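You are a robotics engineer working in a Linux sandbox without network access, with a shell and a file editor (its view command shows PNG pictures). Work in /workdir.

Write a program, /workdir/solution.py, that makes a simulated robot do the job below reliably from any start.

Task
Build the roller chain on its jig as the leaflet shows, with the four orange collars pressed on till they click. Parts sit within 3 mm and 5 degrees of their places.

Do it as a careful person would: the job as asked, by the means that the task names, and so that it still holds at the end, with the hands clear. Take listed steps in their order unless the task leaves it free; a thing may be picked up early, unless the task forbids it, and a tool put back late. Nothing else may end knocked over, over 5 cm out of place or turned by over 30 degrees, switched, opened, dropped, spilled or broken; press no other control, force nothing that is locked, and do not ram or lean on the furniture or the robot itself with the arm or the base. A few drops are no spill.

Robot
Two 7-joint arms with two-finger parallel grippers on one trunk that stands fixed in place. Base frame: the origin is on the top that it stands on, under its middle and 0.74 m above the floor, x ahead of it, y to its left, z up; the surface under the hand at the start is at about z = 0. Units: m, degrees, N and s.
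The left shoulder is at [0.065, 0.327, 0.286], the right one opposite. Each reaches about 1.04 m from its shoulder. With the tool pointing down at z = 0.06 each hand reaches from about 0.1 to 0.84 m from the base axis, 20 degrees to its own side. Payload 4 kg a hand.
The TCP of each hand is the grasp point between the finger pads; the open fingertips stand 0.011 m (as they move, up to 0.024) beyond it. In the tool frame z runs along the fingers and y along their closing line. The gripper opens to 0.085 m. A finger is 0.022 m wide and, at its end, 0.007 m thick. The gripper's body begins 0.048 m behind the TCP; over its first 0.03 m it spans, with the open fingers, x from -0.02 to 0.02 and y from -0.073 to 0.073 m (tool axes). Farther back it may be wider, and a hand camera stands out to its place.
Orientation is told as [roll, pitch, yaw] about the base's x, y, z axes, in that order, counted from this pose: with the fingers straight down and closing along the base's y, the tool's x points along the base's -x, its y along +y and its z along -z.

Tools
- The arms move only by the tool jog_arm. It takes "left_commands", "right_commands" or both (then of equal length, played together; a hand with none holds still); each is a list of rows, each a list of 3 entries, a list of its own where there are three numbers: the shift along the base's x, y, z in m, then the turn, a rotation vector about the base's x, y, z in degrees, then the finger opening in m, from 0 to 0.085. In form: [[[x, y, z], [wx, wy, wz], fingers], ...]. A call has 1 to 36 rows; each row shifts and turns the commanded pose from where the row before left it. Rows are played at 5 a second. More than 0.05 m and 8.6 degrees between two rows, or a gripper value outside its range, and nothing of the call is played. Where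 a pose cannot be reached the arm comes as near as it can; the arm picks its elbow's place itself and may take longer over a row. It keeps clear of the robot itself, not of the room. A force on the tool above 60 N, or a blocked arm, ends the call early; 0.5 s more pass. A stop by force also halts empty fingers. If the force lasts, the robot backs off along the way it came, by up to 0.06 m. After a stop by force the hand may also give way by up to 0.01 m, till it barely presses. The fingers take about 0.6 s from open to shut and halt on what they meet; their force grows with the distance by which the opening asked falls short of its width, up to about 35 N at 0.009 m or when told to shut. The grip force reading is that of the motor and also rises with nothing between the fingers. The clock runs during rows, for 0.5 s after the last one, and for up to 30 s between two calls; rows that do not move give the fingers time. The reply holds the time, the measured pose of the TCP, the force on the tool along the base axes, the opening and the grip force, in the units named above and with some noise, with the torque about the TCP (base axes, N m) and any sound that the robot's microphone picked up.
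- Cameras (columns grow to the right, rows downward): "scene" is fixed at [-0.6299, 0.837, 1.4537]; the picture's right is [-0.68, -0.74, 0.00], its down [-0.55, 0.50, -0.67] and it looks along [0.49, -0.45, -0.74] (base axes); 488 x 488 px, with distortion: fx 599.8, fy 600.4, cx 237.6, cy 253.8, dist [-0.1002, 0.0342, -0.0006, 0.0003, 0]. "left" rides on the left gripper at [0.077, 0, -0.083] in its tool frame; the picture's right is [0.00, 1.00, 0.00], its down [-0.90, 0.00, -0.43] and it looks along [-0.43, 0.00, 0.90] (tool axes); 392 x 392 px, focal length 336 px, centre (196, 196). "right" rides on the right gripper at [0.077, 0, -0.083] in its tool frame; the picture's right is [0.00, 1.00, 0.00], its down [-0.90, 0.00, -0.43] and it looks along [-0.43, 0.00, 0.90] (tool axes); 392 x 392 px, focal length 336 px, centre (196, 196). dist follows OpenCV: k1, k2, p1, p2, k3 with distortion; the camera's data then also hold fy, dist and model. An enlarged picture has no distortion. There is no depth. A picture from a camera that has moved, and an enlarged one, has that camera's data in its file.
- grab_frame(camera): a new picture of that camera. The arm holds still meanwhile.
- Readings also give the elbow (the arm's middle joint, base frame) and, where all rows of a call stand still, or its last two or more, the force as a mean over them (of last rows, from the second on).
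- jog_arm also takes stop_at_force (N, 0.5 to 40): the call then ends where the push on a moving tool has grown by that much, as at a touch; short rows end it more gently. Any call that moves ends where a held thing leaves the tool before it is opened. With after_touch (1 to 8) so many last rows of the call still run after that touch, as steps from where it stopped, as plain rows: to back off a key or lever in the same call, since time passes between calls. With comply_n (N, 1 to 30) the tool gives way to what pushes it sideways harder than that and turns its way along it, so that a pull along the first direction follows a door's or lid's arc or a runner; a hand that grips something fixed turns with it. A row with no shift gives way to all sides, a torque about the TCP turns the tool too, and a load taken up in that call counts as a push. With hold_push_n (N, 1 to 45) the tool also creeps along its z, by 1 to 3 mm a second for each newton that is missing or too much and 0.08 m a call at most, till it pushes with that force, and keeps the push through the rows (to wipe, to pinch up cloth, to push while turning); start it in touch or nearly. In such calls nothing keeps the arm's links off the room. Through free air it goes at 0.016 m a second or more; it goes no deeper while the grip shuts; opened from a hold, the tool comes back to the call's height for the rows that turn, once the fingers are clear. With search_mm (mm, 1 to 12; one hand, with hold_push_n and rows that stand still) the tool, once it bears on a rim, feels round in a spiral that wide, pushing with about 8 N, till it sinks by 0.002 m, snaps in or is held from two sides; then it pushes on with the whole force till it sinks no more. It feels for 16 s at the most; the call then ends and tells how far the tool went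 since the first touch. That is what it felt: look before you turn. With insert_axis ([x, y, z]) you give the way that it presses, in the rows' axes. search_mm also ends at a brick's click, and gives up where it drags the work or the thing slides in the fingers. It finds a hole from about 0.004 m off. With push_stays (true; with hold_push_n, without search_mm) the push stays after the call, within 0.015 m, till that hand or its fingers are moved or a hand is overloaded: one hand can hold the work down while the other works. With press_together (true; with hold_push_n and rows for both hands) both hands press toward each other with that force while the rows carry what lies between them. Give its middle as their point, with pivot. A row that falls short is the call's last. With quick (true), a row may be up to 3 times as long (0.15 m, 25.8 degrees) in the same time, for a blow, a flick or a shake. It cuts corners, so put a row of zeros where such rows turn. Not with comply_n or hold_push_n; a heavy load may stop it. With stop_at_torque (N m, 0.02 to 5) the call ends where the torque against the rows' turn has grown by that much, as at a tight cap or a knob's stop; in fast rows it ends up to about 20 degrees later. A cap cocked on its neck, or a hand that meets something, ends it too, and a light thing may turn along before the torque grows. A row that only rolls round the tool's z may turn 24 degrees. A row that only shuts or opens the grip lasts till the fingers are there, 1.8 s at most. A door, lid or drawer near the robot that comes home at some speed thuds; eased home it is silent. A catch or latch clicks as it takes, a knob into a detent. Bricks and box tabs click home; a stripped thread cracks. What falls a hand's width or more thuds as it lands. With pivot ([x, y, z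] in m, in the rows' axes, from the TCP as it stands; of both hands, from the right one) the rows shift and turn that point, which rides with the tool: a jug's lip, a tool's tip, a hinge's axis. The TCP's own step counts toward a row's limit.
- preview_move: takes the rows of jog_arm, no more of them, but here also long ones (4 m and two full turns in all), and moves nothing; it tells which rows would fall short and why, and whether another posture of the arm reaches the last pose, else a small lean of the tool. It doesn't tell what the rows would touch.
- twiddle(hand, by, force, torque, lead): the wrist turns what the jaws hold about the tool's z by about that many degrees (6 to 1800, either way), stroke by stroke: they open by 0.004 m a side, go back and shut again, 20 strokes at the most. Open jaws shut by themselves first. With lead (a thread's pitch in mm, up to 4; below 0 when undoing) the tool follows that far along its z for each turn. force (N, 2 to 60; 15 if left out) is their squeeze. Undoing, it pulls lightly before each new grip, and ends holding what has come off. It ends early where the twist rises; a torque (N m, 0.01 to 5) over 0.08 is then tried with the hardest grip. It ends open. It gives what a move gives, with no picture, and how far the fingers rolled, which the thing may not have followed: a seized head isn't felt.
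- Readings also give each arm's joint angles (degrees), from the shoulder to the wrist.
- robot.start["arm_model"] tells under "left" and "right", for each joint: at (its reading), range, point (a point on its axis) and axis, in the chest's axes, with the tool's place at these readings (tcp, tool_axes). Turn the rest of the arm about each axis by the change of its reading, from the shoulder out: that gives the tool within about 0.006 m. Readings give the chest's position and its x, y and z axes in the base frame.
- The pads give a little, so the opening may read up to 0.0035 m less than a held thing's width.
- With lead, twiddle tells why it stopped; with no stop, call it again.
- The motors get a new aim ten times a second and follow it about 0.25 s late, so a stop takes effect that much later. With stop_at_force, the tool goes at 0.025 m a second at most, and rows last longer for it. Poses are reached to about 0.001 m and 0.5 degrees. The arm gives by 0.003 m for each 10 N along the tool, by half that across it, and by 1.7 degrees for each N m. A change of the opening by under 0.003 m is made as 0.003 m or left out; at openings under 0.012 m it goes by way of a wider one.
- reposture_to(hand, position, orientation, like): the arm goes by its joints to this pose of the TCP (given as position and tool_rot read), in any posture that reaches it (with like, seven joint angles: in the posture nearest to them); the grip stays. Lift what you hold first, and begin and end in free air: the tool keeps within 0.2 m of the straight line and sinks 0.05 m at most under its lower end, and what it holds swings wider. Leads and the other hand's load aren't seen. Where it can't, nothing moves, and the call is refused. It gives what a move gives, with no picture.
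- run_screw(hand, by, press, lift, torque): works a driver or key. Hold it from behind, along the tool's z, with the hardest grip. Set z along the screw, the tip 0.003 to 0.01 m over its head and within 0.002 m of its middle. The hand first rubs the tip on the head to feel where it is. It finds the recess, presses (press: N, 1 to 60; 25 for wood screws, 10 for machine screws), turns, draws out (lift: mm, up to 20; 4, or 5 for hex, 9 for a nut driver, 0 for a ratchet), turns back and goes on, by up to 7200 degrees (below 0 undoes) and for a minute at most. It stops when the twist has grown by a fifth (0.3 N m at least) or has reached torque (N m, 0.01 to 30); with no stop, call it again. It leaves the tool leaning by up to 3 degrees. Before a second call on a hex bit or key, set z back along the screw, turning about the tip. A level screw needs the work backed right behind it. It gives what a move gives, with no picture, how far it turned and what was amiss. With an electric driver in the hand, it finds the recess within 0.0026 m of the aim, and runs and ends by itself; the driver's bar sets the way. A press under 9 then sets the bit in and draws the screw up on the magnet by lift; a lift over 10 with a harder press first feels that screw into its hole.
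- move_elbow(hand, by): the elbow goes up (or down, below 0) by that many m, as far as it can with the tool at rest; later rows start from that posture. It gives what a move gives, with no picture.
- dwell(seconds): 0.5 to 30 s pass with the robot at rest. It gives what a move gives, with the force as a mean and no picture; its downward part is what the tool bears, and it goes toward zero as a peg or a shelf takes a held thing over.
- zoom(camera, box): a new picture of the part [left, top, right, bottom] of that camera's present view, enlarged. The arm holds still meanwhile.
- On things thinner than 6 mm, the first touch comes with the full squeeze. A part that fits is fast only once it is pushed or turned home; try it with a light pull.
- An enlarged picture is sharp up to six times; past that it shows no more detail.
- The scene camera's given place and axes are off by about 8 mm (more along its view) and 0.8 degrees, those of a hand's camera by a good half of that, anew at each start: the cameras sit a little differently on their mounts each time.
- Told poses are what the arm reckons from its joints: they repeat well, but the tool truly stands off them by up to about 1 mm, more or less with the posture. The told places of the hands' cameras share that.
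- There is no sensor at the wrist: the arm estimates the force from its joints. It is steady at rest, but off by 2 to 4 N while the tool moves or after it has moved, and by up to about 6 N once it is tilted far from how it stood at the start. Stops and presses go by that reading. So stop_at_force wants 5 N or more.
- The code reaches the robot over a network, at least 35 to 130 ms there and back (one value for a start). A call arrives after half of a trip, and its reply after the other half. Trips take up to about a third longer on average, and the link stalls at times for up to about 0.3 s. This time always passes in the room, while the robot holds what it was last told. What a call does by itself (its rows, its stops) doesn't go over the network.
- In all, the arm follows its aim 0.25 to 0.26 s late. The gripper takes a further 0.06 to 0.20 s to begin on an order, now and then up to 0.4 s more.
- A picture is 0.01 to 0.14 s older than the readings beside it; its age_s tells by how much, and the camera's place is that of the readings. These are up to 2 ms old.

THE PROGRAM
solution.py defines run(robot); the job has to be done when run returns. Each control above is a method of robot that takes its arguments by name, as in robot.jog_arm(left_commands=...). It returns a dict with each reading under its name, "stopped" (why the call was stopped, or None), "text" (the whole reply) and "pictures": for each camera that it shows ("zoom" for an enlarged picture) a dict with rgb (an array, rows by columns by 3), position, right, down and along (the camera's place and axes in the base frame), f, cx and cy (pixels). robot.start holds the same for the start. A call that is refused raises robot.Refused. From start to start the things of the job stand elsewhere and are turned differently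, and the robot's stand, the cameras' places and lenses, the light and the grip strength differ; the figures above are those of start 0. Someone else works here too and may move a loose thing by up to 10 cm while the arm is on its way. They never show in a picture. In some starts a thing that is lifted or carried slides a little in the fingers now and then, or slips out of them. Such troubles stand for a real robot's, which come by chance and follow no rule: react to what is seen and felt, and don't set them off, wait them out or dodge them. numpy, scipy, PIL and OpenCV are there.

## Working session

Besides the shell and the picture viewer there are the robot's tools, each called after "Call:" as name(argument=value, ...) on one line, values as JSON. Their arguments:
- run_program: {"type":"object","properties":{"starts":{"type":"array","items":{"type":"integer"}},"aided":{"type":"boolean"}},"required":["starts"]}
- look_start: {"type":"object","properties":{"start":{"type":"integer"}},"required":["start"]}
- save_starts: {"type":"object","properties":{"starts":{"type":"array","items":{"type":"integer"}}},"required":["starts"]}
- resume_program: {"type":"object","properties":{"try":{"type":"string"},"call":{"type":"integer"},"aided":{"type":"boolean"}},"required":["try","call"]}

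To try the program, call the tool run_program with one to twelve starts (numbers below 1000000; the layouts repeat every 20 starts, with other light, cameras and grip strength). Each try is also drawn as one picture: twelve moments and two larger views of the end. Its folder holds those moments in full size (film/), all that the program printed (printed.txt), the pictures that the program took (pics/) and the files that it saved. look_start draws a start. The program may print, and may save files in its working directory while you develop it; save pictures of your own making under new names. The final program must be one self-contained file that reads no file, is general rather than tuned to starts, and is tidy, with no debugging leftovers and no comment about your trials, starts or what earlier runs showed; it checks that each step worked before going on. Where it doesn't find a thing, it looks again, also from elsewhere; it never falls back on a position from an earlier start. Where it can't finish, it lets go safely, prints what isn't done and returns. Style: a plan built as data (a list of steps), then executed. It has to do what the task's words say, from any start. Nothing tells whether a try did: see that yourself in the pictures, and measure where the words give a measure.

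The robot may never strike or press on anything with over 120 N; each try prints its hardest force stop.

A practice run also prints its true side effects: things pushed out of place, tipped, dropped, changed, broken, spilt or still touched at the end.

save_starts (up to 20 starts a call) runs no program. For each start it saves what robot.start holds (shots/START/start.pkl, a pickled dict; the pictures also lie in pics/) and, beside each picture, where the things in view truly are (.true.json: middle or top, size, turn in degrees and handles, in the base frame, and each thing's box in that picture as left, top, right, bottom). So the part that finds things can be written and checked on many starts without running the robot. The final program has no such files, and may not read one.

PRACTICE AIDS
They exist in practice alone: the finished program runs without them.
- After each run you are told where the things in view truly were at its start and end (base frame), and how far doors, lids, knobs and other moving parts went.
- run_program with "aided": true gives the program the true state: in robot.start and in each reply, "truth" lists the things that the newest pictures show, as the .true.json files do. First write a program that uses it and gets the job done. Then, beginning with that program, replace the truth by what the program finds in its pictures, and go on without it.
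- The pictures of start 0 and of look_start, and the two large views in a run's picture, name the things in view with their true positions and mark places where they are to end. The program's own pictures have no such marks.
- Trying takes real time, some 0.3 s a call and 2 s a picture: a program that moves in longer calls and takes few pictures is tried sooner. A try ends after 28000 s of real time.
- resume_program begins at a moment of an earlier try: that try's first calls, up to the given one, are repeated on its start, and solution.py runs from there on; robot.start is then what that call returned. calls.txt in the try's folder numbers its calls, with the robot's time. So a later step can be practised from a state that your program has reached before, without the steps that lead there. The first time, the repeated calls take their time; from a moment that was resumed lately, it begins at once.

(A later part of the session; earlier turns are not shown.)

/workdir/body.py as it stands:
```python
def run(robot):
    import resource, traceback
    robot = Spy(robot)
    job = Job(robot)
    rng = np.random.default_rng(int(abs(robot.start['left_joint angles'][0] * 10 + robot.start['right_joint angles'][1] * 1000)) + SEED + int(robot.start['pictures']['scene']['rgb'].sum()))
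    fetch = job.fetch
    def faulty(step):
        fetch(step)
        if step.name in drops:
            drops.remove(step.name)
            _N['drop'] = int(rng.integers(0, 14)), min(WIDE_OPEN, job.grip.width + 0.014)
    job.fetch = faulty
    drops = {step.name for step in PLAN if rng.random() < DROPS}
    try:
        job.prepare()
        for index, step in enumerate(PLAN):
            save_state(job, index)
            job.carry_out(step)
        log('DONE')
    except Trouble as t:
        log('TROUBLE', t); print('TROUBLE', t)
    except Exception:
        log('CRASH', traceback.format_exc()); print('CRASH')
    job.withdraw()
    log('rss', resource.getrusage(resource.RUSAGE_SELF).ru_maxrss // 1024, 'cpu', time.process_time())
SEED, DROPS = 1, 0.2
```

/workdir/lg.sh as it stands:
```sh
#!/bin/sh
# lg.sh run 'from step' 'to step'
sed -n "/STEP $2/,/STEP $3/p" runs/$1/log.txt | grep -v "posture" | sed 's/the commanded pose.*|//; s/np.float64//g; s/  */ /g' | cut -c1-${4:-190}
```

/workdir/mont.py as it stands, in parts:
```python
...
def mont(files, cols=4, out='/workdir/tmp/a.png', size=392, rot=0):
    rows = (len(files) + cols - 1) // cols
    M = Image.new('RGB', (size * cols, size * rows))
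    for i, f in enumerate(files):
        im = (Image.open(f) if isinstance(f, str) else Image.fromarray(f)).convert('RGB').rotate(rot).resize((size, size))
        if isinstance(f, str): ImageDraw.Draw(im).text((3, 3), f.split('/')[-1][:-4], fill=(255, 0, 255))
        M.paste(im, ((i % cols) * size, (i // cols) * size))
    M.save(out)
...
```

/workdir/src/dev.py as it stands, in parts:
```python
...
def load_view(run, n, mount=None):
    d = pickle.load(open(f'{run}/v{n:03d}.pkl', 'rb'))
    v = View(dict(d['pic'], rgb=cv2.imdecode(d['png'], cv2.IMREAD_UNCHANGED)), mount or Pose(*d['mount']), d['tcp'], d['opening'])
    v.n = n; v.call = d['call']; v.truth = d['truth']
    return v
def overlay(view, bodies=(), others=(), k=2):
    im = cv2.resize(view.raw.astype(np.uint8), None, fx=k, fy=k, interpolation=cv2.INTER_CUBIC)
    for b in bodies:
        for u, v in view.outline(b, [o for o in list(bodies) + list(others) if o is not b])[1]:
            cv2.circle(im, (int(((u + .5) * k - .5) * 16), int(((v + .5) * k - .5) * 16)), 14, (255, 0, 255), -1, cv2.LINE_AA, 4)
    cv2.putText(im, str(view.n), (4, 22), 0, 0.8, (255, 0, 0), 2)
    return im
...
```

```bash
cd /workdir && ./lg.sh 024_start75 'upper plate 1-2' 'zzz' 200 | head -150; ls runs/024_start75 | grep -v '^v' 
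```

```text
[c376 v141 924.4] STEP upper plate 1-2 501
[c376 v141 924.4] grasp 455.5 left <[267.8, -342.4, 40.3] y109.1 l0.0 r0.0> tilt 0 [-18.0, 0.0, 2.0] 28.0 44.0 592
[c379 v142 964.9] pinpoint [257.4, -309.1, 19.6] 109.6 0.48 err[0.4, -1.1, -0.4] tilt 0
[c381 v143 966.8] pinpoint [256.8, -307.3, 20.3] 109.6 0.94 err[-0.2, 0.7, 0.3] tilt 0
[c382 v143 969.5] at [-0.6, 0.6, 0.1] None
[c383 v143 971.0] gripped 27.9 26.6 [1.5, 0.3, 1.5]
[c384 v143 973.2] seating 155.9 <[219.8, 96.7, 77.9] y89.5 l0.3 r0.1>
[c386 v144 978.5] held 0.92 129 moved [0.3, 0.2, -0.4] [-1. 0.3 0.8] blend 0.1 err[-0.2, 0.8, 0.5] tilt 1
[c387 v145 978.5] support pin 1 0.8 108 [-75.2, -0.4, 66.3] 0.1
[c387 v145 978.5] support pin 2 0.9 109 [-24.9, -0.2, 66.4] 0.1
[c389 v146 981.8] held 0.92 128 moved [-0.0, -0.0, -0.0] [ 0. -0. 0.] blend 0.1 err[0.6, 1.5, 0.4] tilt 0
[c390 v146 983.6] start [-0.6, 0.5, 11.9] [1.5, -0.1, 1.5]
[c391 v146 986.8] end [0.3, 0.3, 2.5] [1.8, 1.5, 7.1] [0.12, -0.14, -0.04] 27.9 False
[c395 v147 992.0] inspect 0.9 115 [0.3, -0.1, 1.4] 0.0 -0.1 err[-0.3, 0.3, 0.3] tilt 0
[c395 v147 992.0] STEP upper plate 3-4 594
[c395 v147 992.0] grasp 43.9 right <[259.7, -314.4, 39.0] y109.5 l-24.0 r0.0> tilt 1 [0.0, 0.0, 2.0] 28.0 44.0 641
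[c398 v148 1030.2] pinpoint [264.0, -304.9, 24.3] 109.8 0.15 err[-7.0, -100.9, 8.3] tilt 90
[c398 v148 1030.2] RETRY upper plate 3-4 the outer plate is not where it was
[c405 v152 1036.1] search outer plate [] 645
[c410 v156 1042.5] search outer plate [([283.5, -480.0, 13.4], 8), ([284.5, -444.4, 3.7], 4)] 650
[c412 v157 1049.8] identify [283.5, -480.0, 13.4] [((0.0), 7, [277.5, -466.4, 1.5]), ((0.0), 2, [286.8, -479.1, 3.0])]
[c414 v158 1053.3] identify [284.5, -444.4, 3.7] [((0.24), 11, [274.9, -464.8, 19.8]), ((0.24), 4, [277.3, -468.0, 9.3])]
[c419 v162 1057.6] search outer plate [([215.4, -501.9, 8.9], 2), ([228.3, -494.2, 20.4], 4), ([290.2, -482.7, 16.8], 11), ([200.7, -498.4, 20.7], 9)] 661
[c421 v162 1074.6] ELBOW <[169.9, -528.0, 119.0] y-150.1 l14.8 r0.0> [ 48. -21. 121. 141. 7. 32. 98.] [-0.0281, -0.4499, 0.6801]
[c423 v163 1075.8] identify [215.4, -501.9, 8.9] [((0.0), 1, [212.0, -503.8, 19.7]), ((0.0), 3, [210.0, -504.0, 22.0])]
[c423 v163 1075.8] STRAIGHTEN [47.9, -21.4, 120.6, 140.8, 7.4, 31.8, 97.4]
[c427 v164 1089.5] identify [228.3, -494.2, 20.4] [((0.0), 2, [212.3, -503.3, 19.7]), ((0.0), 2, [214.0, -503.2, 19.5])]
[c429 v165 1093.2] identify [290.2, -482.7, 16.8] [((0.0), 0, [305.2, -483.8, 10.1]), ((0.0), 7, [302.7, -483.8, 6.3])]
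[c434 v169 1098.4] search outer plate [([200.7, 32.4, 15.7], 4)] 675
[c436 v169 1112.1] ELBOW <[217.1, 3.0, 117.5] y-59.9 l25.6 r-0.2> [ 27. 25. -22. 128. -37. 26. 107.] [0.219, -0.2571, 0.6679]
[c438 v170 1113.3] identify [200.7, 32.4, 15.7] [((0.0), 0, [220.2, 24.5, 24.9]), ((0.0), 1, [220.2, 44.4, 23.9])]
[c443 v174 1120.1] search outer plate [([304.4, -485.5, 16.4], 6), ([287.5, -486.0, 2.8], 5)] 680
[c445 v175 1125.3] identify [304.4, -485.5, 16.4] [((0.24), 2, [302.7, -484.3, 10.7]), ((0.24), 12, [299.1, -483.7, 4.9])]
[c447 v176 1128.5] identify [287.5, -486.0, 2.8] [((0.24), 2, [305.4, -484.2, 12.3]), ((0.23), 2, [303.4, -484.4, 11.6])]
[c452 v180 1133.9] search outer plate [] 685
[c457 v184 1137.9] search outer plate [([220.7, 146.7, 9.6], 5)] 689
[c459 v185 1144.4] identify [220.7, 146.7, 9.6] [((0.47), 7, [210.0, 121.5, 59.6]), ((0.0), 0, [219.8, 119.4, 59.8])]
[c461 v185 1153.7] ELBOW <[241.5, 118.5, 126.8] y-180.0 l14.9 r0.0> [ 94. 34. 25. 100. 0. 44. -74.] [0.0499, -0.0909, 0.632]
[c463 v186 1154.8] triangulate 0.38 [210.2, 121.4, 59.3] 3 foot 55.7 err[-9.8, 1.4, 0.3] tilt 0
[c468 v190 1159.8] search outer plate [([201.4, 110.8, 28.2], 5), ([193.3, 148.2, 25.0], 3), ([193.4, 92.9, 24.6], 2), ([202.4, 129.7, 23.3], 5)] 700
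[c470 v191 1169.8] identify [201.4, 110.8, 28.2] [((0.0), 0, [220.2, 119.5, 60.0]), ((0.0), 0, [221.2, 120.1, 54.5])]
[c472 v192 1174.2] identify [193.3, 148.2, 25.0] [((0.36), 2, [203.7, 125.9, 59.8]), ((0.36), 2, [201.3, 128.2, 61.1])]
[c474 v193 1178.8] identify [193.4, 92.9, 24.6] [((0.41), 2, [207.6, 116.4, 62.7]), ((0.37), 2, [203.1, 113.1, 62.9])]
[c476 v194 1183.4] triangulate 0.37 [208.1, 116.2, 59.0] 1 foot 56.2 err[-11.9, -3.8, 0.0] tilt 0
[c482 v198 1193.4] search outer plate [] 715
[c487 v202 1200.4] search outer plate [] 723
[c492 v206 1210.7] search outer plate [] 731
[c497 v210 1221.3] search outer plate [] 734
[c502 v214 1225.6] search outer plate [] 739
[c507 v218 1233.5] search outer plate [] 743
[c507 v218 1233.5] RETRY upper plate 3-4 no outer plate is known that an arm can take
[c514 v222 1242.3] search outer plate [] 745
[c514 v222 1242.3] STRAIGHTEN [56.3, -9.4, 98.9, 136.6, 53.1, 34.9, -88.5]
[c521 v226 1253.3] search outer plate [] 751
[c526 v230 1261.1] search outer plate [] 756
[c531 v234 1268.2] search outer plate [] 763
[c536 v238 1278.2] search outer plate [] 765
[c541 v242 1282.9] search outer plate [] 773
[c546 v246 1293.0] search outer plate [] 776
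[c552 v250 1304.6] search outer plate [([201.4, 111.2, 28.2], 5), ([200.2, 131.7, 24.9], 7), ([192.3, 149.3, 15.1], 3), ([192.9, 95.2, 13.1], 2)] 784
[c554 v251 1314.9] identify [201.4, 111.2, 28.2] [((0.45), 6, [209.8, 117.3, 58.3]), ((0.0), 0, [220.1, 119.6, 60.1])]
[c556 v252 1319.7] triangulate 0.36 [210.1, 117.3, 59.5] 0 foot 57.2 err[-9.9, -2.7, 0.5] tilt 0
[c558 v253 1322.7] identify [200.2, 131.7, 24.9] [((0.0), 0, [220.2, 119.7, 60.2]), ((0.0), 1, [221.5, 119.4, 54.2])]
[c560 v254 1326.6] identify [192.3, 149.3, 15.1] [((0.38), 6, [205.4, 124.2, 62.7]), ((0.34), 4, [203.5, 125.7, 61.2])]
[c565 v258 1332.5] search outer plate [([219.9, 147.6, 7.1], 4)] 798
[c567 v259 1339.5] identify [219.9, 147.6, 7.1] [((0.46), 7, [210.4, 121.6, 60.0]), ((0.0), 2, [220.1, 119.5, 60.0])]
[c569 v259 1349.1] ELBOW <[242.5, 121.8, 124.4] y-179.9 l15.2 r0.1> [ 89. 34. 17. 100. 7. 44. -80.] [0.0709, -0.0929, 0.6331]
[c571 v260 1350.3] triangulate 0.39 [210.6, 121.3, 62.4] 2 foot 59.0 err[-9.4, 1.3, 3.4] tilt 0
[c576 v264 1355.6] search outer plate [] 803
[c581 v268 1359.8] search outer plate [([200.6, 36.0, 4.5], 7)] 811
[c583 v268 1373.1] ELBOW <[217.4, 7.5, 106.4] y-60.2 l25.6 r0.1> [ 28. 27. -21. 129. -41. 24. 110.] [0.2272, -0.246, 0.663]
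[c585 v269 1374.2] identify [200.6, 36.0, 4.5] [((0.0), 0, [224.5, 21.5, 1.8]), ((0.0), 0, [222.9, 20.0, 11.0])]
[c590 v273 1380.2] search outer plate [([274.7, -463.2, 15.6], 7), ([278.6, -478.7, 3.8], 6), ([280.7, -443.9, 15.5], 6)] 819
[c592 v274 1388.7] identify [274.7, -463.2, 15.6] [((0.24), 10, [276.1, -457.8, 6.7]), ((0.24), 8, [276.1, -463.3, 6.4])]
[c594 v275 1392.1] identify [278.6, -478.7, 3.8] [((0.25), 3, [277.1, -468.0, 10.2]), ((0.25), 11, [277.3, -466.8, 6.4])]
[c596 v276 1395.5] identify [280.7, -443.9, 15.5] [((0.24), 2, [297.5, -436.4, 11.0]), ((0.23), 2, [295.3, -436.7, 11.9])]
[c601 v280 1400.2] search outer plate [([297.0, -487.2, 4.2], 3)] 827
[c603 v281 1405.2] identify [297.0, -487.2, 4.2] [((0.24), 11, [299.8, -484.0, 6.6]), ((0.24), 3, [276.9, -469.4, 9.2])]
[c605 v281 1415.8] ELBOW <[250.8, -416.5, 346.5] y89.8 l25.4 r-0.1> [-27. -18. -27. 117. 18. 79. -93.] [-0.058, -0.277, 0.686]
[c610 v285 1417.0] search outer plate [([213.1, -501.0, 20.6], 10), ([196.8, -495.5, 20.4], 9)] 836
[c612 v285 1433.1] ELBOW <[184.1, -518.1, 122.1] y-149.9 l25.5 r0.2> [ 57. -21. 142. 140. -18. 37. 132.] [-0.006, -0.4611, 0.681]
[c614 v286 1434.2] identify [213.1, -501.0, 20.6] [((0.0), 3, [214.7, -503.6, 22.2]), ((0.0), 3, [209.6, -504.2, 22.5])]
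[c614 v286 1434.2] STRAIGHTEN [56.6, -20.8, 142.3, 139.6, -17.4, 36.6, 131.5]
[c618 v287 1449.0] identify [196.8, -495.5, 20.4] [((0.0), 2, [215.2, -502.8, 20.7]), ((0.0), 1, [210.3, -503.4, 20.4])]
[c618 v287 1449.0] RETRY upper plate 3-4 no outer plate is known that an arm can take
[c620 v287 1453.1] RETRY upper plate 3-4 no outer plate is known that an arm can take
[c622 v287 1455.3] RETRY upper plate 3-4 no outer plate is known that an arm can take
[c624 v287 1457.4] RETRY upper plate 3-4 no outer plate is known that an arm can take
[c626 v287 1459.5] RETRY upper plate 3-4 no outer plate is known that an arm can take
[c628 v287 1461.7] RETRY upper plate 3-4 no outer plate is known that an arm can take
[c630 v287 1463.8] RETRY upper plate 3-4 no outer plate is known that an arm can take
[c632 v287 1466.0] RETRY upper plate 3-4 no outer plate is known that an arm can take
[c634 v287 1468.1] RETRY upper plate 3-4 no outer plate is known that an arm can take
[c636 v287 1470.2] RETRY upper plate 3-4 no outer plate is known that an arm can take
[c638 v287 1472.3] TROUBLE upper plate 3-4 could not be put in place
[c639 v287 1475.8] rss 237 cpu 839.755239798
calls.txt
film
film.png
log.txt
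pics
printed.txt
solution.py
state_107.pkl
state_125.pkl
state_143.pkl
state_200.pkl
state_307.pkl
state_340.pkl
state_358.pkl
state_376.pkl
state_395.pkl
state_71.pkl
state_89.pkl
```

```bash
cd /workdir && grep -n "found outer" runs/024_start75/log.txt; ./lg.sh 024_start75 'lower plate 1-2' 'lower plate 3-4' 200 | head -60; ls runs/024_start75/pics | head -5
```

```text
33:[c71   v34   129.1]    found outer plate [260.0, -319.8, 19.8] 109 0.96 err[-0.0, -0.8, -0.2] tilt 0
34:[c71   v34   129.1]    found outer plate [203.2, -339.4, 19.8] 109 0.95 err[-56.8, -20.4, -0.2] tilt 0
35:[c71   v34   129.1]    found outer plate [223.4, -213.7, 20.1] 109 0.95 err[-0.6, -0.7, 0.1] tilt 0
36:[c71   v34   129.1]    found outer plate [166.6, -233.3, 20.0] 109 0.95 err[-0.4, -0.3, -0.0] tilt 0
[c143 v58 291.9] STEP lower plate 1-2 88
[c143 v58 291.9] grasp 37.1 left <[223.8, -213.5, 30.7] y-160.9 l-3.0 r0.0> tilt 0 [0.0, 0.0, 2.0] 77.5 85.0 99
[c145 v59 305.9] pinpoint [224.0, -213.2, 20.8] 109.0 0.95 err[0.0, -0.2, 0.8] tilt 0
[c147 v60 308.1] pinpoint [224.0, -213.0, 21.2] 109.0 0.78 err[-0.0, -0.0, 1.2] tilt 0
[c148 v60 310.6] at [0.2, -0.1, 0.0] None
[c149 v60 312.1] > jog_arm stopped in row 3 (left hand): the held thing left the tool; [226.5, -222.3, 45.5]
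[c149 v60 312.1] gripped 17.2 10.9 [4.2, -6.6, 13.5]
[c149 v60 312.1] RETRY lower plate 1-2 the fingers do not hold the outer plate
[c153 v60 322.7] miss 12.1 <[223.7, -182.0, 182.1] y90.2 l25.5 r-1.7> <[226.5, -188.5, 191.9] y90.0 l25.5 r0.0> [43.4, 28.8, -34.3, 106.2, 21.8, 25.8, 0.9]
[c158 v64 324.1] search outer plate [([257.0, -308.2, 21.7], 1), ([162.9, -222.5, 22.0], 1), ([200.1, -328.1, 21.8], 1), ([147.3, -222.5, 14.5], 4)] 109
[c160 v64 338.0] ELBOW <[273.7, -278.7, 124.2] y59.8 l25.3 r0.1> [ 53. 48. -14. 76. -16. 45. 69.] [0.2521, 0.087, 0.5708]
[c162 v65 339.2] identify [257.0, -308.2, 21.7] [((0.96), 1, [257.3, -307.4, 22.2]), ((0.96), 1, [257.3, -307.4, 22.2])]
[c164 v66 343.2] triangulate 0.96 [257.2, -307.4, 22.9] 1 foot 20.8 err[0.2, 0.6, 0.9] tilt 0
[c164 v66 343.2] grasp 58.5 right <[206.2, -348.1, 37.7] y109.1 l-30.0 r0.0> tilt 0 [0.0, 0.0, 2.0] 28.0 44.0 159
[c165 v66 379.5] STRAIGHTEN [84.9, -12.1, 119.3, 93.2, 10.7, 81.0, 3.3]
[c169 v67 390.3] pinpoint [201.2, -332.2, 21.0] 109.4 0.41 err[1.2, -4.2, 1.0] tilt 0
[c169 v67 390.3] RETRY lower plate 1-2 the outer plate is not where it was
[c176 v71 396.8] search outer plate [([200.6, -327.4, 21.5], 1), ([163.1, -221.6, 20.7], 1), ([215.9, -327.4, 16.5], 5), ([187.4, -338.5, 19.6], 2)] 167
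[c178 v72 407.2] identify [200.6, -327.4, 21.5] [((0.96), 3, [200.3, -327.9, 22.0]), ((0.96), 2, [200.3, -327.8, 21.9])]
[c180 v72 419.9] ELBOW <[271.8, -356.4, 140.4] y-89.9 l15.2 r-0.1> [-64. 13. -43. 137. -8. 40. 118.] [0.093, -0.4161, 0.696]
[c182 v73 421.1] triangulate 0.92 [200.3, -327.9, 23.0] 1 foot 20.7 err[0.3, 0.1, 1.0] tilt 0
[c182 v73 421.1] grasp 53.8 right <[163.5, -224.6, 38.0] y-70.8 l-30.0 r0.0> tilt 0 [0.0, 0.0, 2.0] 28.0 44.0 237
[c184 v74 454.7] pinpoint [163.0, -222.1, 20.7] 109.5 0.87 err[0.0, 0.9, 0.7] tilt 0
[c186 v75 456.7] pinpoint [162.9, -221.6, 20.9] 109.3 0.83 err[-0.1, 1.4, 0.9] tilt 0
[c187 v75 459.6] at [0.4, -0.1, 0.1] None
[c188 v75 461.2] gripped 27.9 26.6 [0.0, 0.5, 2.0]
[c189 v75 463.4] seating 27.8 <[220.1, 129.8, 44.8] y-90.4 l-30.1 r0.0>
[c191 v76 467.3] held 0.82 132 moved [-0.8, 0.5, 0.3] [-1.2 -0.2 0.1] blend 0.5 err[-0.1, 0.3, 0.9] tilt 1
[c192 v77 467.3] support pin 1 0.86 253 [-74.8, 0.3, 66.4] 0.2
[c192 v77 467.3] support pin 2 0.78 210 [-24.2, -0.1, 66.3] 0.1
[c194 v78 470.1] held 0.86 132 moved [0.1, -0.0, -0.1] [-0.1 0. 0.1] blend 0.4 err[-0.1, 0.4, 1.0] tilt 0
[c195 v78 471.9] start [0.5, 0.8, 46.5] [-1.5, -0.1, 0.3]
[c196 v78 477.2] end [0.4, 0.2, 4.6] [-1.3, -0.9, 0.0] [0.1, -0.03, 0.35] 27.9 False
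[c200 v79 482.2] inspect 0.88 95 [0.3, 0.3, 0.1] 0.5 0.1 err[0.2, -0.3, -0.5] tilt 0
[c200 v79 482.2] STEP lower plate 3-4 238
000_left.json
000_left.png
000_right.json
000_right.png
000_scene.json
```

```bash
cd /workdir && cat off.py mont.py | head -60; cat ed.py mkres.py
```

```text
import os
os.environ['OFFLINE']='1'
import glob
src=''.join(open(f).read() for f in sorted(glob.glob('/workdir/src/[a-y]_*.py')))+open('/workdir/src/dev.py').read()
exec(compile(src,'all','exec'),globals())
from mont import mont
import sys
from PIL import Image, ImageDraw
def mont(files, cols=4, out='/workdir/tmp/a.png', size=392, rot=0):
    rows = (len(files) + cols - 1) // cols
    M = Image.new('RGB', (size * cols, size * rows))
    for i, f in enumerate(files):
        im = (Image.open(f) if isinstance(f, str) else Image.fromarray(f)).convert('RGB').rotate(rot).resize((size, size))
        if isinstance(f, str): ImageDraw.Draw(im).text((3, 3), f.split('/')[-1][:-4], fill=(255, 0, 255))
        M.paste(im, ((i % cols) * size, (i // cols) * size))
    M.save(out)
if __name__ == '__main__':
    mont(sys.argv[4:], int(sys.argv[1]), size=int(sys.argv[2]), rot=int(sys.argv[3]))
def sub(f,a,b):
    f='/workdir/src/'+f
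    s=open(f).read(); assert s.count(a)==1,(f,a,s.count(a)); open(f,'w').write(s.replace(a,b))
def between(f,a,b,new):
    f='/workdir/src/'+f
    s=open(f).read(); assert s.count(a)==1,(f,a,s.count(a)); i=s.index(a); j=s.index(b,i+1) if b else len(s); open(f,'w').write(s[:i]+new+s[j:])
# mkres.py state.pkl body.py  -> solution.py with the state embedded
import sys,base64,subprocess
b=base64.b64encode(open(sys.argv[1],'rb').read()).decode()
open('/workdir/tmp/body_res.py','w').write(f"""import base64
def restored(robot):
    open('st.pkl','wb').write(base64.b64decode('{b}'))
    job = Job(robot); index = load_state(job, 'st.pkl')
    for arm in job.arms.values(): arm.aim = arm.measured
    return job, index
"""+open(sys.argv[2]).read())
subprocess.run(['/workdir/mk.sh','tmp/body_res.py'])
```

```bash
cd /workdir && grep -A7 "grasp .* 77.5 85.0" runs/0[12]*/log.txt | grep "grasp\|gripped\|RETRY\|left the" | sed 's/runs.//; s/.log.txt//; s/  */ /g' | cut -c1-170 | tail -70
```

```text
020_start21:[c327 v120 760.2] grasp 29.6 right <[316.6, 243.7, 14.7] y-0.1 l0.0 r0.0> tilt 0 [0.0, 0.0, 2.0] 77.5 85.0 310
020_start21-[c333 v122 778.4] > jog_arm stopped in row 2 (right hand): the held thing left the tool; the commanded pose is now the measured one | [318.5, 246.0, 28.3]
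020_start21-[c333 v122 778.4] gripped 18.9 1.6 [-0.6, -1.8, 11.2]
020_start21-[c333 v122 778.4] RETRY upper plate 1-2 the fingers do not hold the outer plate
020_start21:[c348 v128 814.2] grasp 33.0 right <[316.7, 240.5, 14.7] y179.2 l0.0 r0.0> tilt 178 [0.0, 0.0, 2.0] 77.5 85.0 339
020_start21-[c354 v130 835.7] gripped 0.0 19.8 [-1.3, -5.8, 18.4]
020_start21-[c354 v130 835.7] RETRY upper plate 1-2 the fingers do not hold the outer plate
020_start21:[c366 v136 870.7] grasp 29.0 right <[317.8, 246.9, 14.7] y179.2 l0.0 r0.0> tilt 0 [0.0, 0.0, 2.0] 77.5 85.0 368
020_start21-[c372 v138 890.1] gripped 0.0 19.9 [-2.8, -1.4, 17.1]
020_start21-[c372 v138 890.1] RETRY upper plate 1-2 the fingers do not hold the outer plate
020_start21:[c384 v144 926.6] grasp 37.1 right <[318.3, 248.9, 14.7] y178.5 l0.0 r0.0> tilt 0 [18.0, 0.0, 2.0] 77.5 85.0 406
020_start21-[c390 v146 952.8] gripped 0.0 19.9 [-2.3, -4.2, 18.3]
020_start21-[c390 v146 952.8] RETRY upper plate 1-2 the fingers do not hold the outer plate
020_start21:[c402 v152 987.1] grasp 38.6 right <[318.6, 246.6, 14.7] y-1.8 l0.0 r0.0> tilt 1 [18.0, 0.0, 2.0] 77.5 85.0 441
020_start21-[c408 v154 1012.5] gripped 0.0 19.8 [-1.2, -3.3, 16.7]
020_start21-[c408 v154 1012.5] RETRY upper plate 1-2 the fingers do not hold the outer plate
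020_start21:[c420 v160 1046.4] grasp 28.9 right <[319.5, 250.1, 14.7] y-1.7 l0.0 r0.0> tilt 1 [0.0, 0.0, 2.0] 77.5 85.0 471
020_start21-[c426 v162 1066.4] gripped 0.0 20.2 [-2.3, -2.6, 16.2]
020_start21-[c426 v162 1066.4] RETRY upper plate 1-2 the fingers do not hold the outer plate
020_start21:[c438 v168 1101.0] grasp 45.3 right <[319.7, 248.6, 18.8] y-2.0 l0.0 r0.0> tilt 180 [-18.0, 0.0, 2.0] 77.5 85.0 513
020_start21-[c444 v170 1131.7] gripped 0.0 19.9 [-0.3, -3.5, 14.7]
020_start21-[c444 v170 1131.7] RETRY upper plate 1-2 the fingers do not hold the outer plate
020_start21:[c456 v176 1165.3] grasp 44.4 right <[319.7, 250.3, 14.7] y178.0 l0.0 r0.0> tilt 0 [-18.0, 0.0, 2.0] 77.5 85.0 554
020_start21-[c462 v178 1196.2] gripped 78.0 29.6 [-0.8, 1.6, 0.4]
020_start28:[c442 v167 1065.0] grasp 121.9 left <[177.8, -45.1, 29.3] y33.4 l0.0 r0.0> tilt 138 [0.0, 0.0, 2.0] 77.5 85.0 648
020_start28-[c451 v169 1087.8] RETRY upper plate 3-4 the outer plate is not where it was
020_start28:[c470 v179 1134.6] grasp 124.3 left <[177.2, -45.6, 29.6] y-146.7 l6.0 r0.0> tilt 136 [0.0, 0.0, 2.0] 77.5 85.0 672
020_start28-[c479 v181 1162.0] gripped 78.0 34.6 [-1.0, 0.9, 2.9]
020_start30:[c422 v157 1347.9] grasp 113.5 left <[107.5, -47.8, 30.6] y-177.3 l-3.0 r0.0> tilt 0 [0.0, 0.0, 2.0] 77.5 85.0 1018
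020_start30-[c429 v159 1384.3] gripped 77.6 26.5 [0.1, -0.7, 0.6]
020_start30:[c454 v171 1458.5] grasp 121.2 left <[223.9, -36.4, 19.1] y26.1 l0.0 r0.0> tilt 139 [0.0, 0.0, 2.0] 77.5 85.0 1069
020_start39:[c323 v118 796.7] grasp 29.8 right <[324.1, 270.2, 14.7] y-178.5 l0.0 r0.0> tilt 1 [0.0, 0.0, 2.0] 77.5 85.0 482
020_start39-[c330 v120 819.2] gripped 0.0 26.1 [-0.6, -2.1, 13.9]
020_start39-[c330 v120 819.2] RETRY upper plate 3-4 the fingers do not hold the outer plate
020_start39:[c342 v126 859.1] grasp 26.1 right <[324.0, 280.3, 14.7] y-179.3 l0.0 r0.0> tilt 1 [0.0, 0.0, 2.0] 77.5 85.0 513
020_start39-[c348 v128 874.9] gripped 78.0 31.8 [0.9, -1.0, 1.1]
022_start44:[c148 v58 325.6] grasp 27.7 left <[245.0, -251.0, 34.7] y-178.3 l0.0 r0.0> tilt 0 [0.0, 0.0, 2.0] 77.5 85.0 103
022_start44-[c154 v60 346.2] gripped 78.0 31.4 [1.8, -2.2, -0.6]
022_start47:[c184 v72 397.8] grasp 38.0 left <[244.8, -336.6, 30.1] y-175.8 l0.0 r0.0> tilt 0 [0.0, 0.0, 2.0] 77.5 85.0 127
022_start47-[c190 v74 421.6] gripped 78.1 35.5 [-0.9, -0.1, 0.5]
022_start48:[c332 v121 800.4] grasp 115.0 left <[176.6, -48.7, 25.0] y32.6 l0.0 r0.0> tilt 36 [0.0, 0.0, 2.0] 77.5 85.0 360
022_start48-[c336 v123 811.2] RETRY upper plate 3-4 the outer plate is not where it was
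022_start49:[c146 v58 315.2] grasp 27.6 left <[230.2, -235.1, 30.8] y-160.6 l0.0 r0.0> tilt 0 [0.0, 0.0, 2.0] 77.5 85.0 89
022_start49-[c152 v60 332.2] gripped 0.0 25.2 [-1.7, 3.5, 16.5]
022_start49-[c152 v60 332.2] RETRY lower plate 1-2 the fingers do not hold the outer plate
022_start49-[c153 v60 333.5] > jog_arm stopped in row 2 (left hand): the held thing left the tool; the commanded pose is now the measured one | [231.5, -239.2, 47.3]
022_start49:[c185 v72 414.2] grasp 32.3 left <[235.2, -247.1, 30.8] y-159.3 l0.0 r0.0> tilt 0 [0.0, 0.0, 2.0] 77.5 85.0 127
022_start49-[c192 v74 443.8] gripped 78.0 34.5 [0.6, -1.4, 1.4]
023_start52:[c166 v64 339.5] grasp 34.3 left <[263.6, -333.1, 31.0] y-174.1 l0.0 r0.0> tilt 0 [0.0, 0.0, 2.0] 77.5 85.0 83
023_start52-[c172 v66 358.3] gripped 78.0 31.6 [-2.0, 1.2, 0.2]
023_start55:[c164 v64 362.3] grasp 31.6 left <[223.7, -213.8, 31.0] y-160.8 l0.0 r0.0> tilt 0 [0.0, 0.0, 2.0] 77.5 85.0 106
023_start55-[c171 v66 385.5] gripped 78.0 39.8 [0.0, -2.0, 0.0]
024_start64:[c166 v66 404.9] grasp 29.5 left <[246.1, -251.2, 30.7] y-178.5 l0.0 r0.0> tilt 0 [0.0, 0.0, 2.0] 77.5 85.0 251
024_start64-[c172 v68 424.0] gripped 77.9 40.8 [0.7, 1.8, 1.7]
024_start67:[c164 v64 350.9] grasp 37.3 left <[245.9, -335.8, 30.2] y-175.8 l0.0 r0.0> tilt 0 [0.0, 0.0, 2.0] 77.5 85.0 89
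024_start67-[c170 v66 374.8] gripped 78.1 34.4 [-0.7, 0.4, -1.9]
024_start69:[c215 v80 576.4] grasp 33.6 left <[231.2, -235.0, 30.9] y-160.5 l0.0 r0.0> tilt 0 [0.0, 0.0, 2.0] 77.5 85.0 367
024_start69-[c224 v82 615.2] gripped 78.0 27.6 [0.7, 1.4, 1.0]
024_start75:[c143 v58 291.9] grasp 37.1 left <[223.8, -213.5, 30.7] y-160.9 l-3.0 r0.0> tilt 0 [0.0, 0.0, 2.0] 77.5 85.0 99
024_start75-[c149 v60 312.1] > jog_arm stopped in row 3 (left hand): the held thing left the tool; the commanded pose is now the measured one | [226.5, -222.3, 45.5]
024_start75-[c149 v60 312.1] gripped 17.2 10.9 [4.2, -6.6, 13.5]
024_start75-[c149 v60 312.1] RETRY lower plate 1-2 the fingers do not hold the outer plate
```

```bash
cd /workdir && cat > t31.py <<'E'
import sys
from off import *
run=sys.argv[1]
ims=[load_view('runs/'+run,int(n)) for n in sys.argv[3:]]
mont([overlay(v,k=1) for v in ims],int(sys.argv[2]))
E
python3 t31.py 024_start75 4 58 59 60 61 62 63 148 149
```

```text
(no output)
```

View /workdir/tmp/a.png

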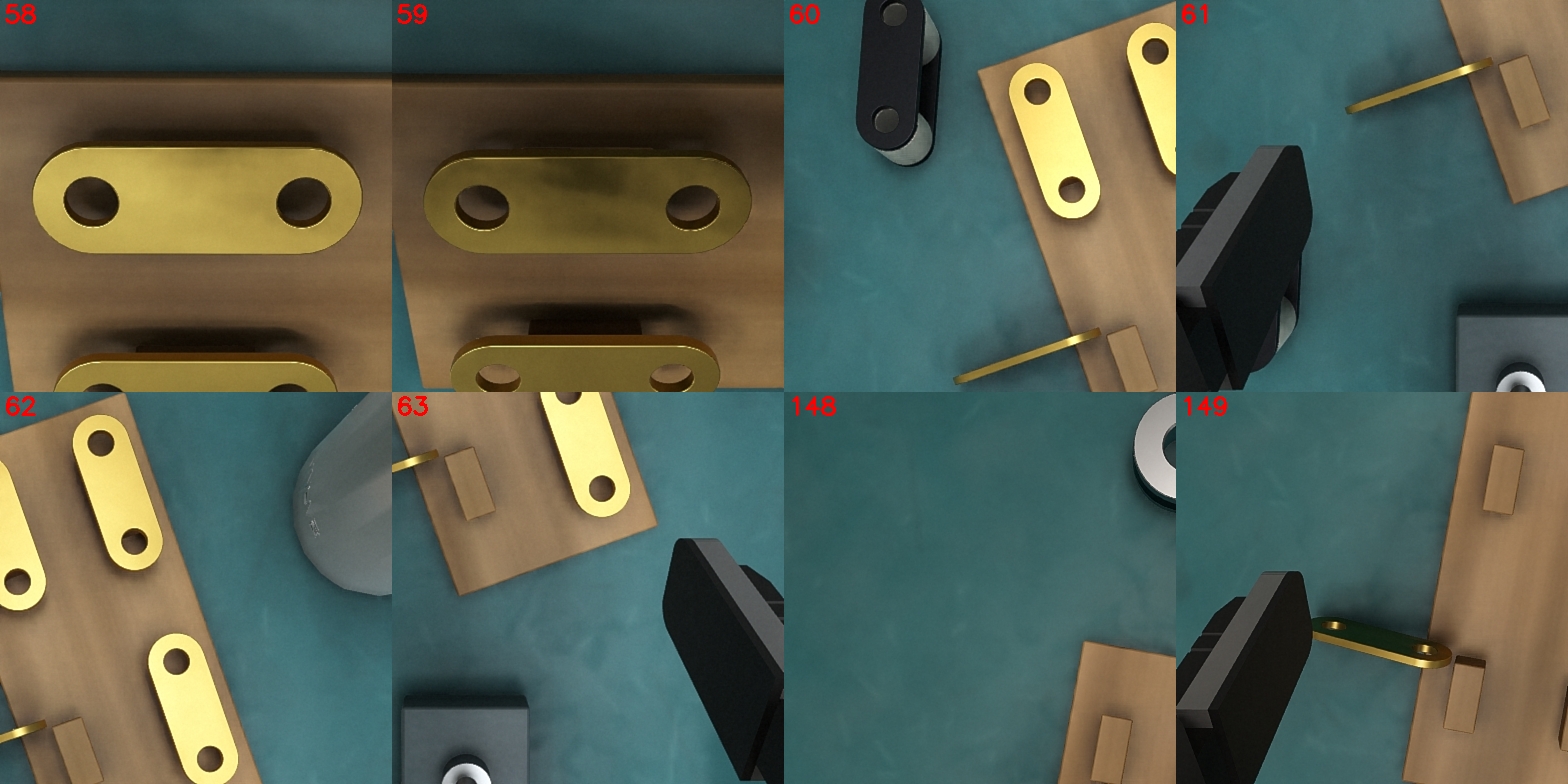

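```bash
cd /workdir && grep -n "STEP" runs/024_start78/log.txt | tail -2; ./lg.sh 024_start78 'upper plate 1-2' 'zzz' 170 | grep -v "ELBOW\|support" | tail -75
```

```text
214:[c256  v97   624.0] STEP inner link 4-B 431
248:[c297  v111  739.2] STEP upper plate 1-2 519
[c297 v111 739.2] STEP upper plate 1-2 519
[c297 v111 739.2] grasp 24.7 right <[175.0, -68.4, 40.4] y-69.8 l0.0 r0.0> tilt 0 [0.0, 0.0, 2.0] 28.0 44.0 524
[c300 v112 753.2] pinpoint [174.7, -68.0, 19.8] 109.9 0.94 err[-0.3, -1.0, -0.2] tilt 0
[c302 v113 755.1] pinpoint [174.8, -68.1, 20.2] 109.9 0.91 err[-0.2, -1.1, 0.2] tilt 0
[c303 v113 757.9] at [0.3, 0.6, -0.3] None
[c304 v113 759.3] gripped 28.0 36.7 [-1.0, 2.4, 2.1]
[c305 v113 761.5] seating 12.8 <[269.7, 269.8, 77.4] y-89.8 l0.1 r-0.3>
[c306 v113 766.0] > jog_arm INJECTED drop | [278.5, 165.7, 107.6]
[c306 v113 766.0] RETRY upper plate 1-2 the right arm was stopped: INJECTED drop
[c314 v117 772.0] search outer plate [([237.7, 70.4, 3.1], 0)] 534
[c316 v118 783.7] identify [237.7, 70.4, 3.1] [((0.96), 1, [237.0, 70.2, 2.0]), ((0.96), 1, [237.0, 70.2, 2.0])]
[c318 v119 787.7] triangulate 0.92 [237.0, 70.1, 1.7] 2 foot -0.7 err[-0.0, -0.9, -0.3] tilt 0
[c318 v119 787.7] grasp 23.6 right <[237.0, 70.1, 24.4] y106.1 l0.0 r0.0> tilt 2 [0.0, 0.0, 2.0] 28.0 44.0 549
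[c322 v120 810.8] pinpoint [237.0, 70.8, 0.1] 106.1 0.96 err[0.0, -0.2, 0.1] tilt 0
[c324 v121 813.0] pinpoint [237.0, 70.7, 0.2] 106.1 0.95 err[0.0, -0.3, 0.2] tilt 0
[c325 v121 815.5] RETRY upper plate 1-2 the right arm does not reach the outer plate
[c327 v121 820.5] STRAIGHTEN [80.0, 32.5, 20.4, 105.2, -15.3, 45.0, -125.4]
[c329 v121 831.1] grasp 19.8 right <[237.0, 70.7, 24.7] y-73.9 l0.0 r0.0> tilt 0 [0.0, 0.0, 2.0] 28.0 44.0 555
[c333 v122 845.5] pinpoint [237.1, 70.5, 0.3] 106.0 0.96 err[0.1, -0.5, 0.3] tilt 0
[c335 v123 847.9] pinpoint [237.4, 70.5, 0.4] 106.1 0.94 err[0.4, -0.5, 0.4] tilt 0
[c336 v123 850.3] > jog_arm stopped in row 8 (right hand): the force on the tool changed by as much as was asked; [237.2, 70.1, 29.9]
[c336 v123 850.3] RETRY upper plate 1-2 the fingers met something beside the outer plate
[c338 v123 855.1] grasp 17.1 right <[237.4, 70.5, 24.8] y-73.9 l0.0 r0.0> tilt 0 [0.0, 0.0, 2.0] 28.0 36.0 561
[c340 v124 862.3] pinpoint [237.1, 70.6, 0.4] 106.1 0.96 err[0.1, -0.4, 0.4] tilt 0
[c342 v125 864.8] pinpoint [237.4, 70.5, 0.7] 106.0 0.93 err[0.4, -0.5, 0.7] tilt 0
[c343 v125 866.9] > jog_arm stopped in row 7 (right hand): the force on the tool changed by as much as was asked; [237.4, 70.9, 30.7]
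[c343 v125 866.9] RETRY upper plate 1-2 the fingers met something beside the outer plate
[c345 v125 871.8] grasp 21.2 right <[237.4, 70.5, 25.1] y106.0 l0.0 r0.0> tilt 0 [0.0, 0.0, 2.0] 28.0 36.0 570
[c347 v126 886.3] pinpoint [237.1, 70.6, 0.3] 106.0 0.96 err[0.1, -0.4, 0.3] tilt 0
[c349 v127 888.6] pinpoint [236.7, 70.8, 0.3] 106.1 0.95 err[-0.3, -0.2, 0.3] tilt 0
[c350 v127 890.9] > jog_arm stopped in row 7 (right hand): the force on the tool changed by as much as was asked; [236.8, 71.1, 30.6]
[c350 v127 890.9] RETRY upper plate 1-2 the fingers met something beside the outer plate
[c352 v127 895.7] grasp 29.3 right <[231.7, 88.1, 24.8] y106.1 l0.0 r0.0> tilt 0 [18.0, 0.0, 2.0] 28.0 44.0 586
[c354 v128 912.4] pinpoint [237.3, 70.6, 0.2] 106.0 0.96 err[0.3, -0.4, 0.2] tilt 0
[c356 v129 914.7] pinpoint [237.3, 70.7, 0.4] 106.1 0.94 err[0.3, -0.3, 0.4] tilt 0
[c357 v129 917.3] RETRY upper plate 1-2 the right arm does not reach the outer plate
[c359 v129 922.3] STRAIGHTEN [85.9, 34.9, 27.6, 102.6, -21.0, 47.6, -121.8]
[c361 v129 932.7] grasp 29.7 right <[232.3, 88.0, 24.8] y106.1 l0.0 r0.0> tilt 0 [18.0, 0.0, 2.0] 28.0 36.0 600
[c363 v130 952.2] pinpoint [237.3, 70.8, 0.2] 106.0 0.96 err[0.3, -0.2, 0.2] tilt 0
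[c365 v131 954.6] pinpoint [237.2, 71.0, 0.2] 106.1 0.96 err[0.2, 0.0, 0.2] tilt 0
[c366 v131 956.9] > jog_arm stopped in row 8 (right hand): the force on the tool changed by as much as was asked; [232.1, 88.4, 30.6]
[c366 v131 956.9] RETRY upper plate 1-2 the fingers met something beside the outer plate
[c368 v131 961.7] grasp 29.8 left <[236.5, 73.5, 26.4] y106.1 l-12.0 r0.0> tilt 0 [0.0, 0.0, 2.0] 28.0 44.0 617
[c373 v132 990.7] pinpoint [237.0, 71.0, 0.0] 105.8 0.96 err[0.0, 0.0, 0.0] tilt 0
[c375 v133 993.1] pinpoint [237.0, 71.1, 0.3] 105.9 0.93 err[0.0, 0.1, 0.3] tilt 0
[c376 v133 995.4] > jog_arm stopped in row 7 (left hand): the force on the tool changed by as much as was asked; [236.2, 74.3, 31.9]
[c376 v133 995.4] RETRY upper plate 1-2 the fingers met something beside the outer plate
[c378 v133 1000.1] grasp 24.4 left <[236.3, 73.6, 26.4] y105.8 l-12.0 r0.0> tilt 0 [0.0, 0.0, 2.0] 28.0 36.0 631
[c380 v134 1015.1] pinpoint [237.1, 71.3, -0.2] 105.8 0.96 err[0.1, 0.3, -0.2] tilt 0
[c382 v135 1017.5] pinpoint [237.3, 70.8, 0.4] 105.9 0.94 err[0.3, -0.2, 0.4] tilt 0
[c383 v135 1019.6] > jog_arm stopped in row 7 (left hand): the force on the tool changed by as much as was asked; [236.6, 73.3, 32.5]
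[c383 v135 1019.6] RETRY upper plate 1-2 the fingers met something beside the outer plate
[c385 v135 1024.4] grasp 38.6 left <[231.6, 90.7, 26.4] y105.9 l-12.0 r0.0> tilt 0 [18.0, 0.0, 2.0] 28.0 44.0 656
[c387 v136 1051.3] pinpoint [237.0, 71.0, 0.0] 105.8 0.96 err[-0.0, -0.0, 0.0] tilt 0
[c389 v137 1053.7] pinpoint [237.0, 71.1, 0.2] 105.9 0.95 err[0.0, 0.1, 0.2] tilt 0
[c390 v137 1055.9] > jog_arm stopped in row 7 (left hand): the force on the tool changed by as much as was asked; [231.0, 90.9, 31.5]
[c390 v137 1055.9] RETRY upper plate 1-2 the fingers met something beside the outer plate
[c392 v137 1060.7] grasp 39.8 left <[231.4, 90.9, 26.3] y105.9 l-12.0 r0.0> tilt 0 [18.0, 0.0, 2.0] 28.0 36.0 681
[c394 v138 1086.2] pinpoint [237.2, 70.9, -0.2] 105.8 0.96 err[0.2, -0.1, -0.2] tilt 0
[c396 v139 1088.6] pinpoint [237.1, 71.0, -0.1] 105.8 0.94 err[0.1, -0.0, -0.1] tilt 0
[c397 v139 1090.7] > jog_arm stopped in row 7 (left hand): the force on the tool changed by as much as was asked; [231.4, 91.6, 32.7]
[c397 v139 1090.7] RETRY upper plate 1-2 the fingers met something beside the outer plate
[c399 v139 1095.5] grasp 39.8 left <[241.7, 54.8, 25.3] y105.8 l-6.0 r0.0> tilt 0 [-18.0, 0.0, 2.0] 28.0 44.0 706
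[c401 v140 1121.5] pinpoint [237.0, 71.1, -0.2] 105.8 0.96 err[0.0, 0.1, -0.2] tilt 0
[c403 v141 1123.9] pinpoint [237.0, 70.8, 0.1] 105.8 0.94 err[0.0, -0.2, 0.1] tilt 0
[c404 v141 1126.3] > jog_arm stopped in row 7 (left hand): the force on the tool changed by as much as was asked; [241.5, 54.5, 30.9]
[c404 v141 1126.3] RETRY upper plate 1-2 the fingers met something beside the outer plate
[c406 v141 1131.1] TROUBLE upper plate 1-2 could not be put in place
[c407 v141 1135.9] rss 242 cpu 705.91074962
```

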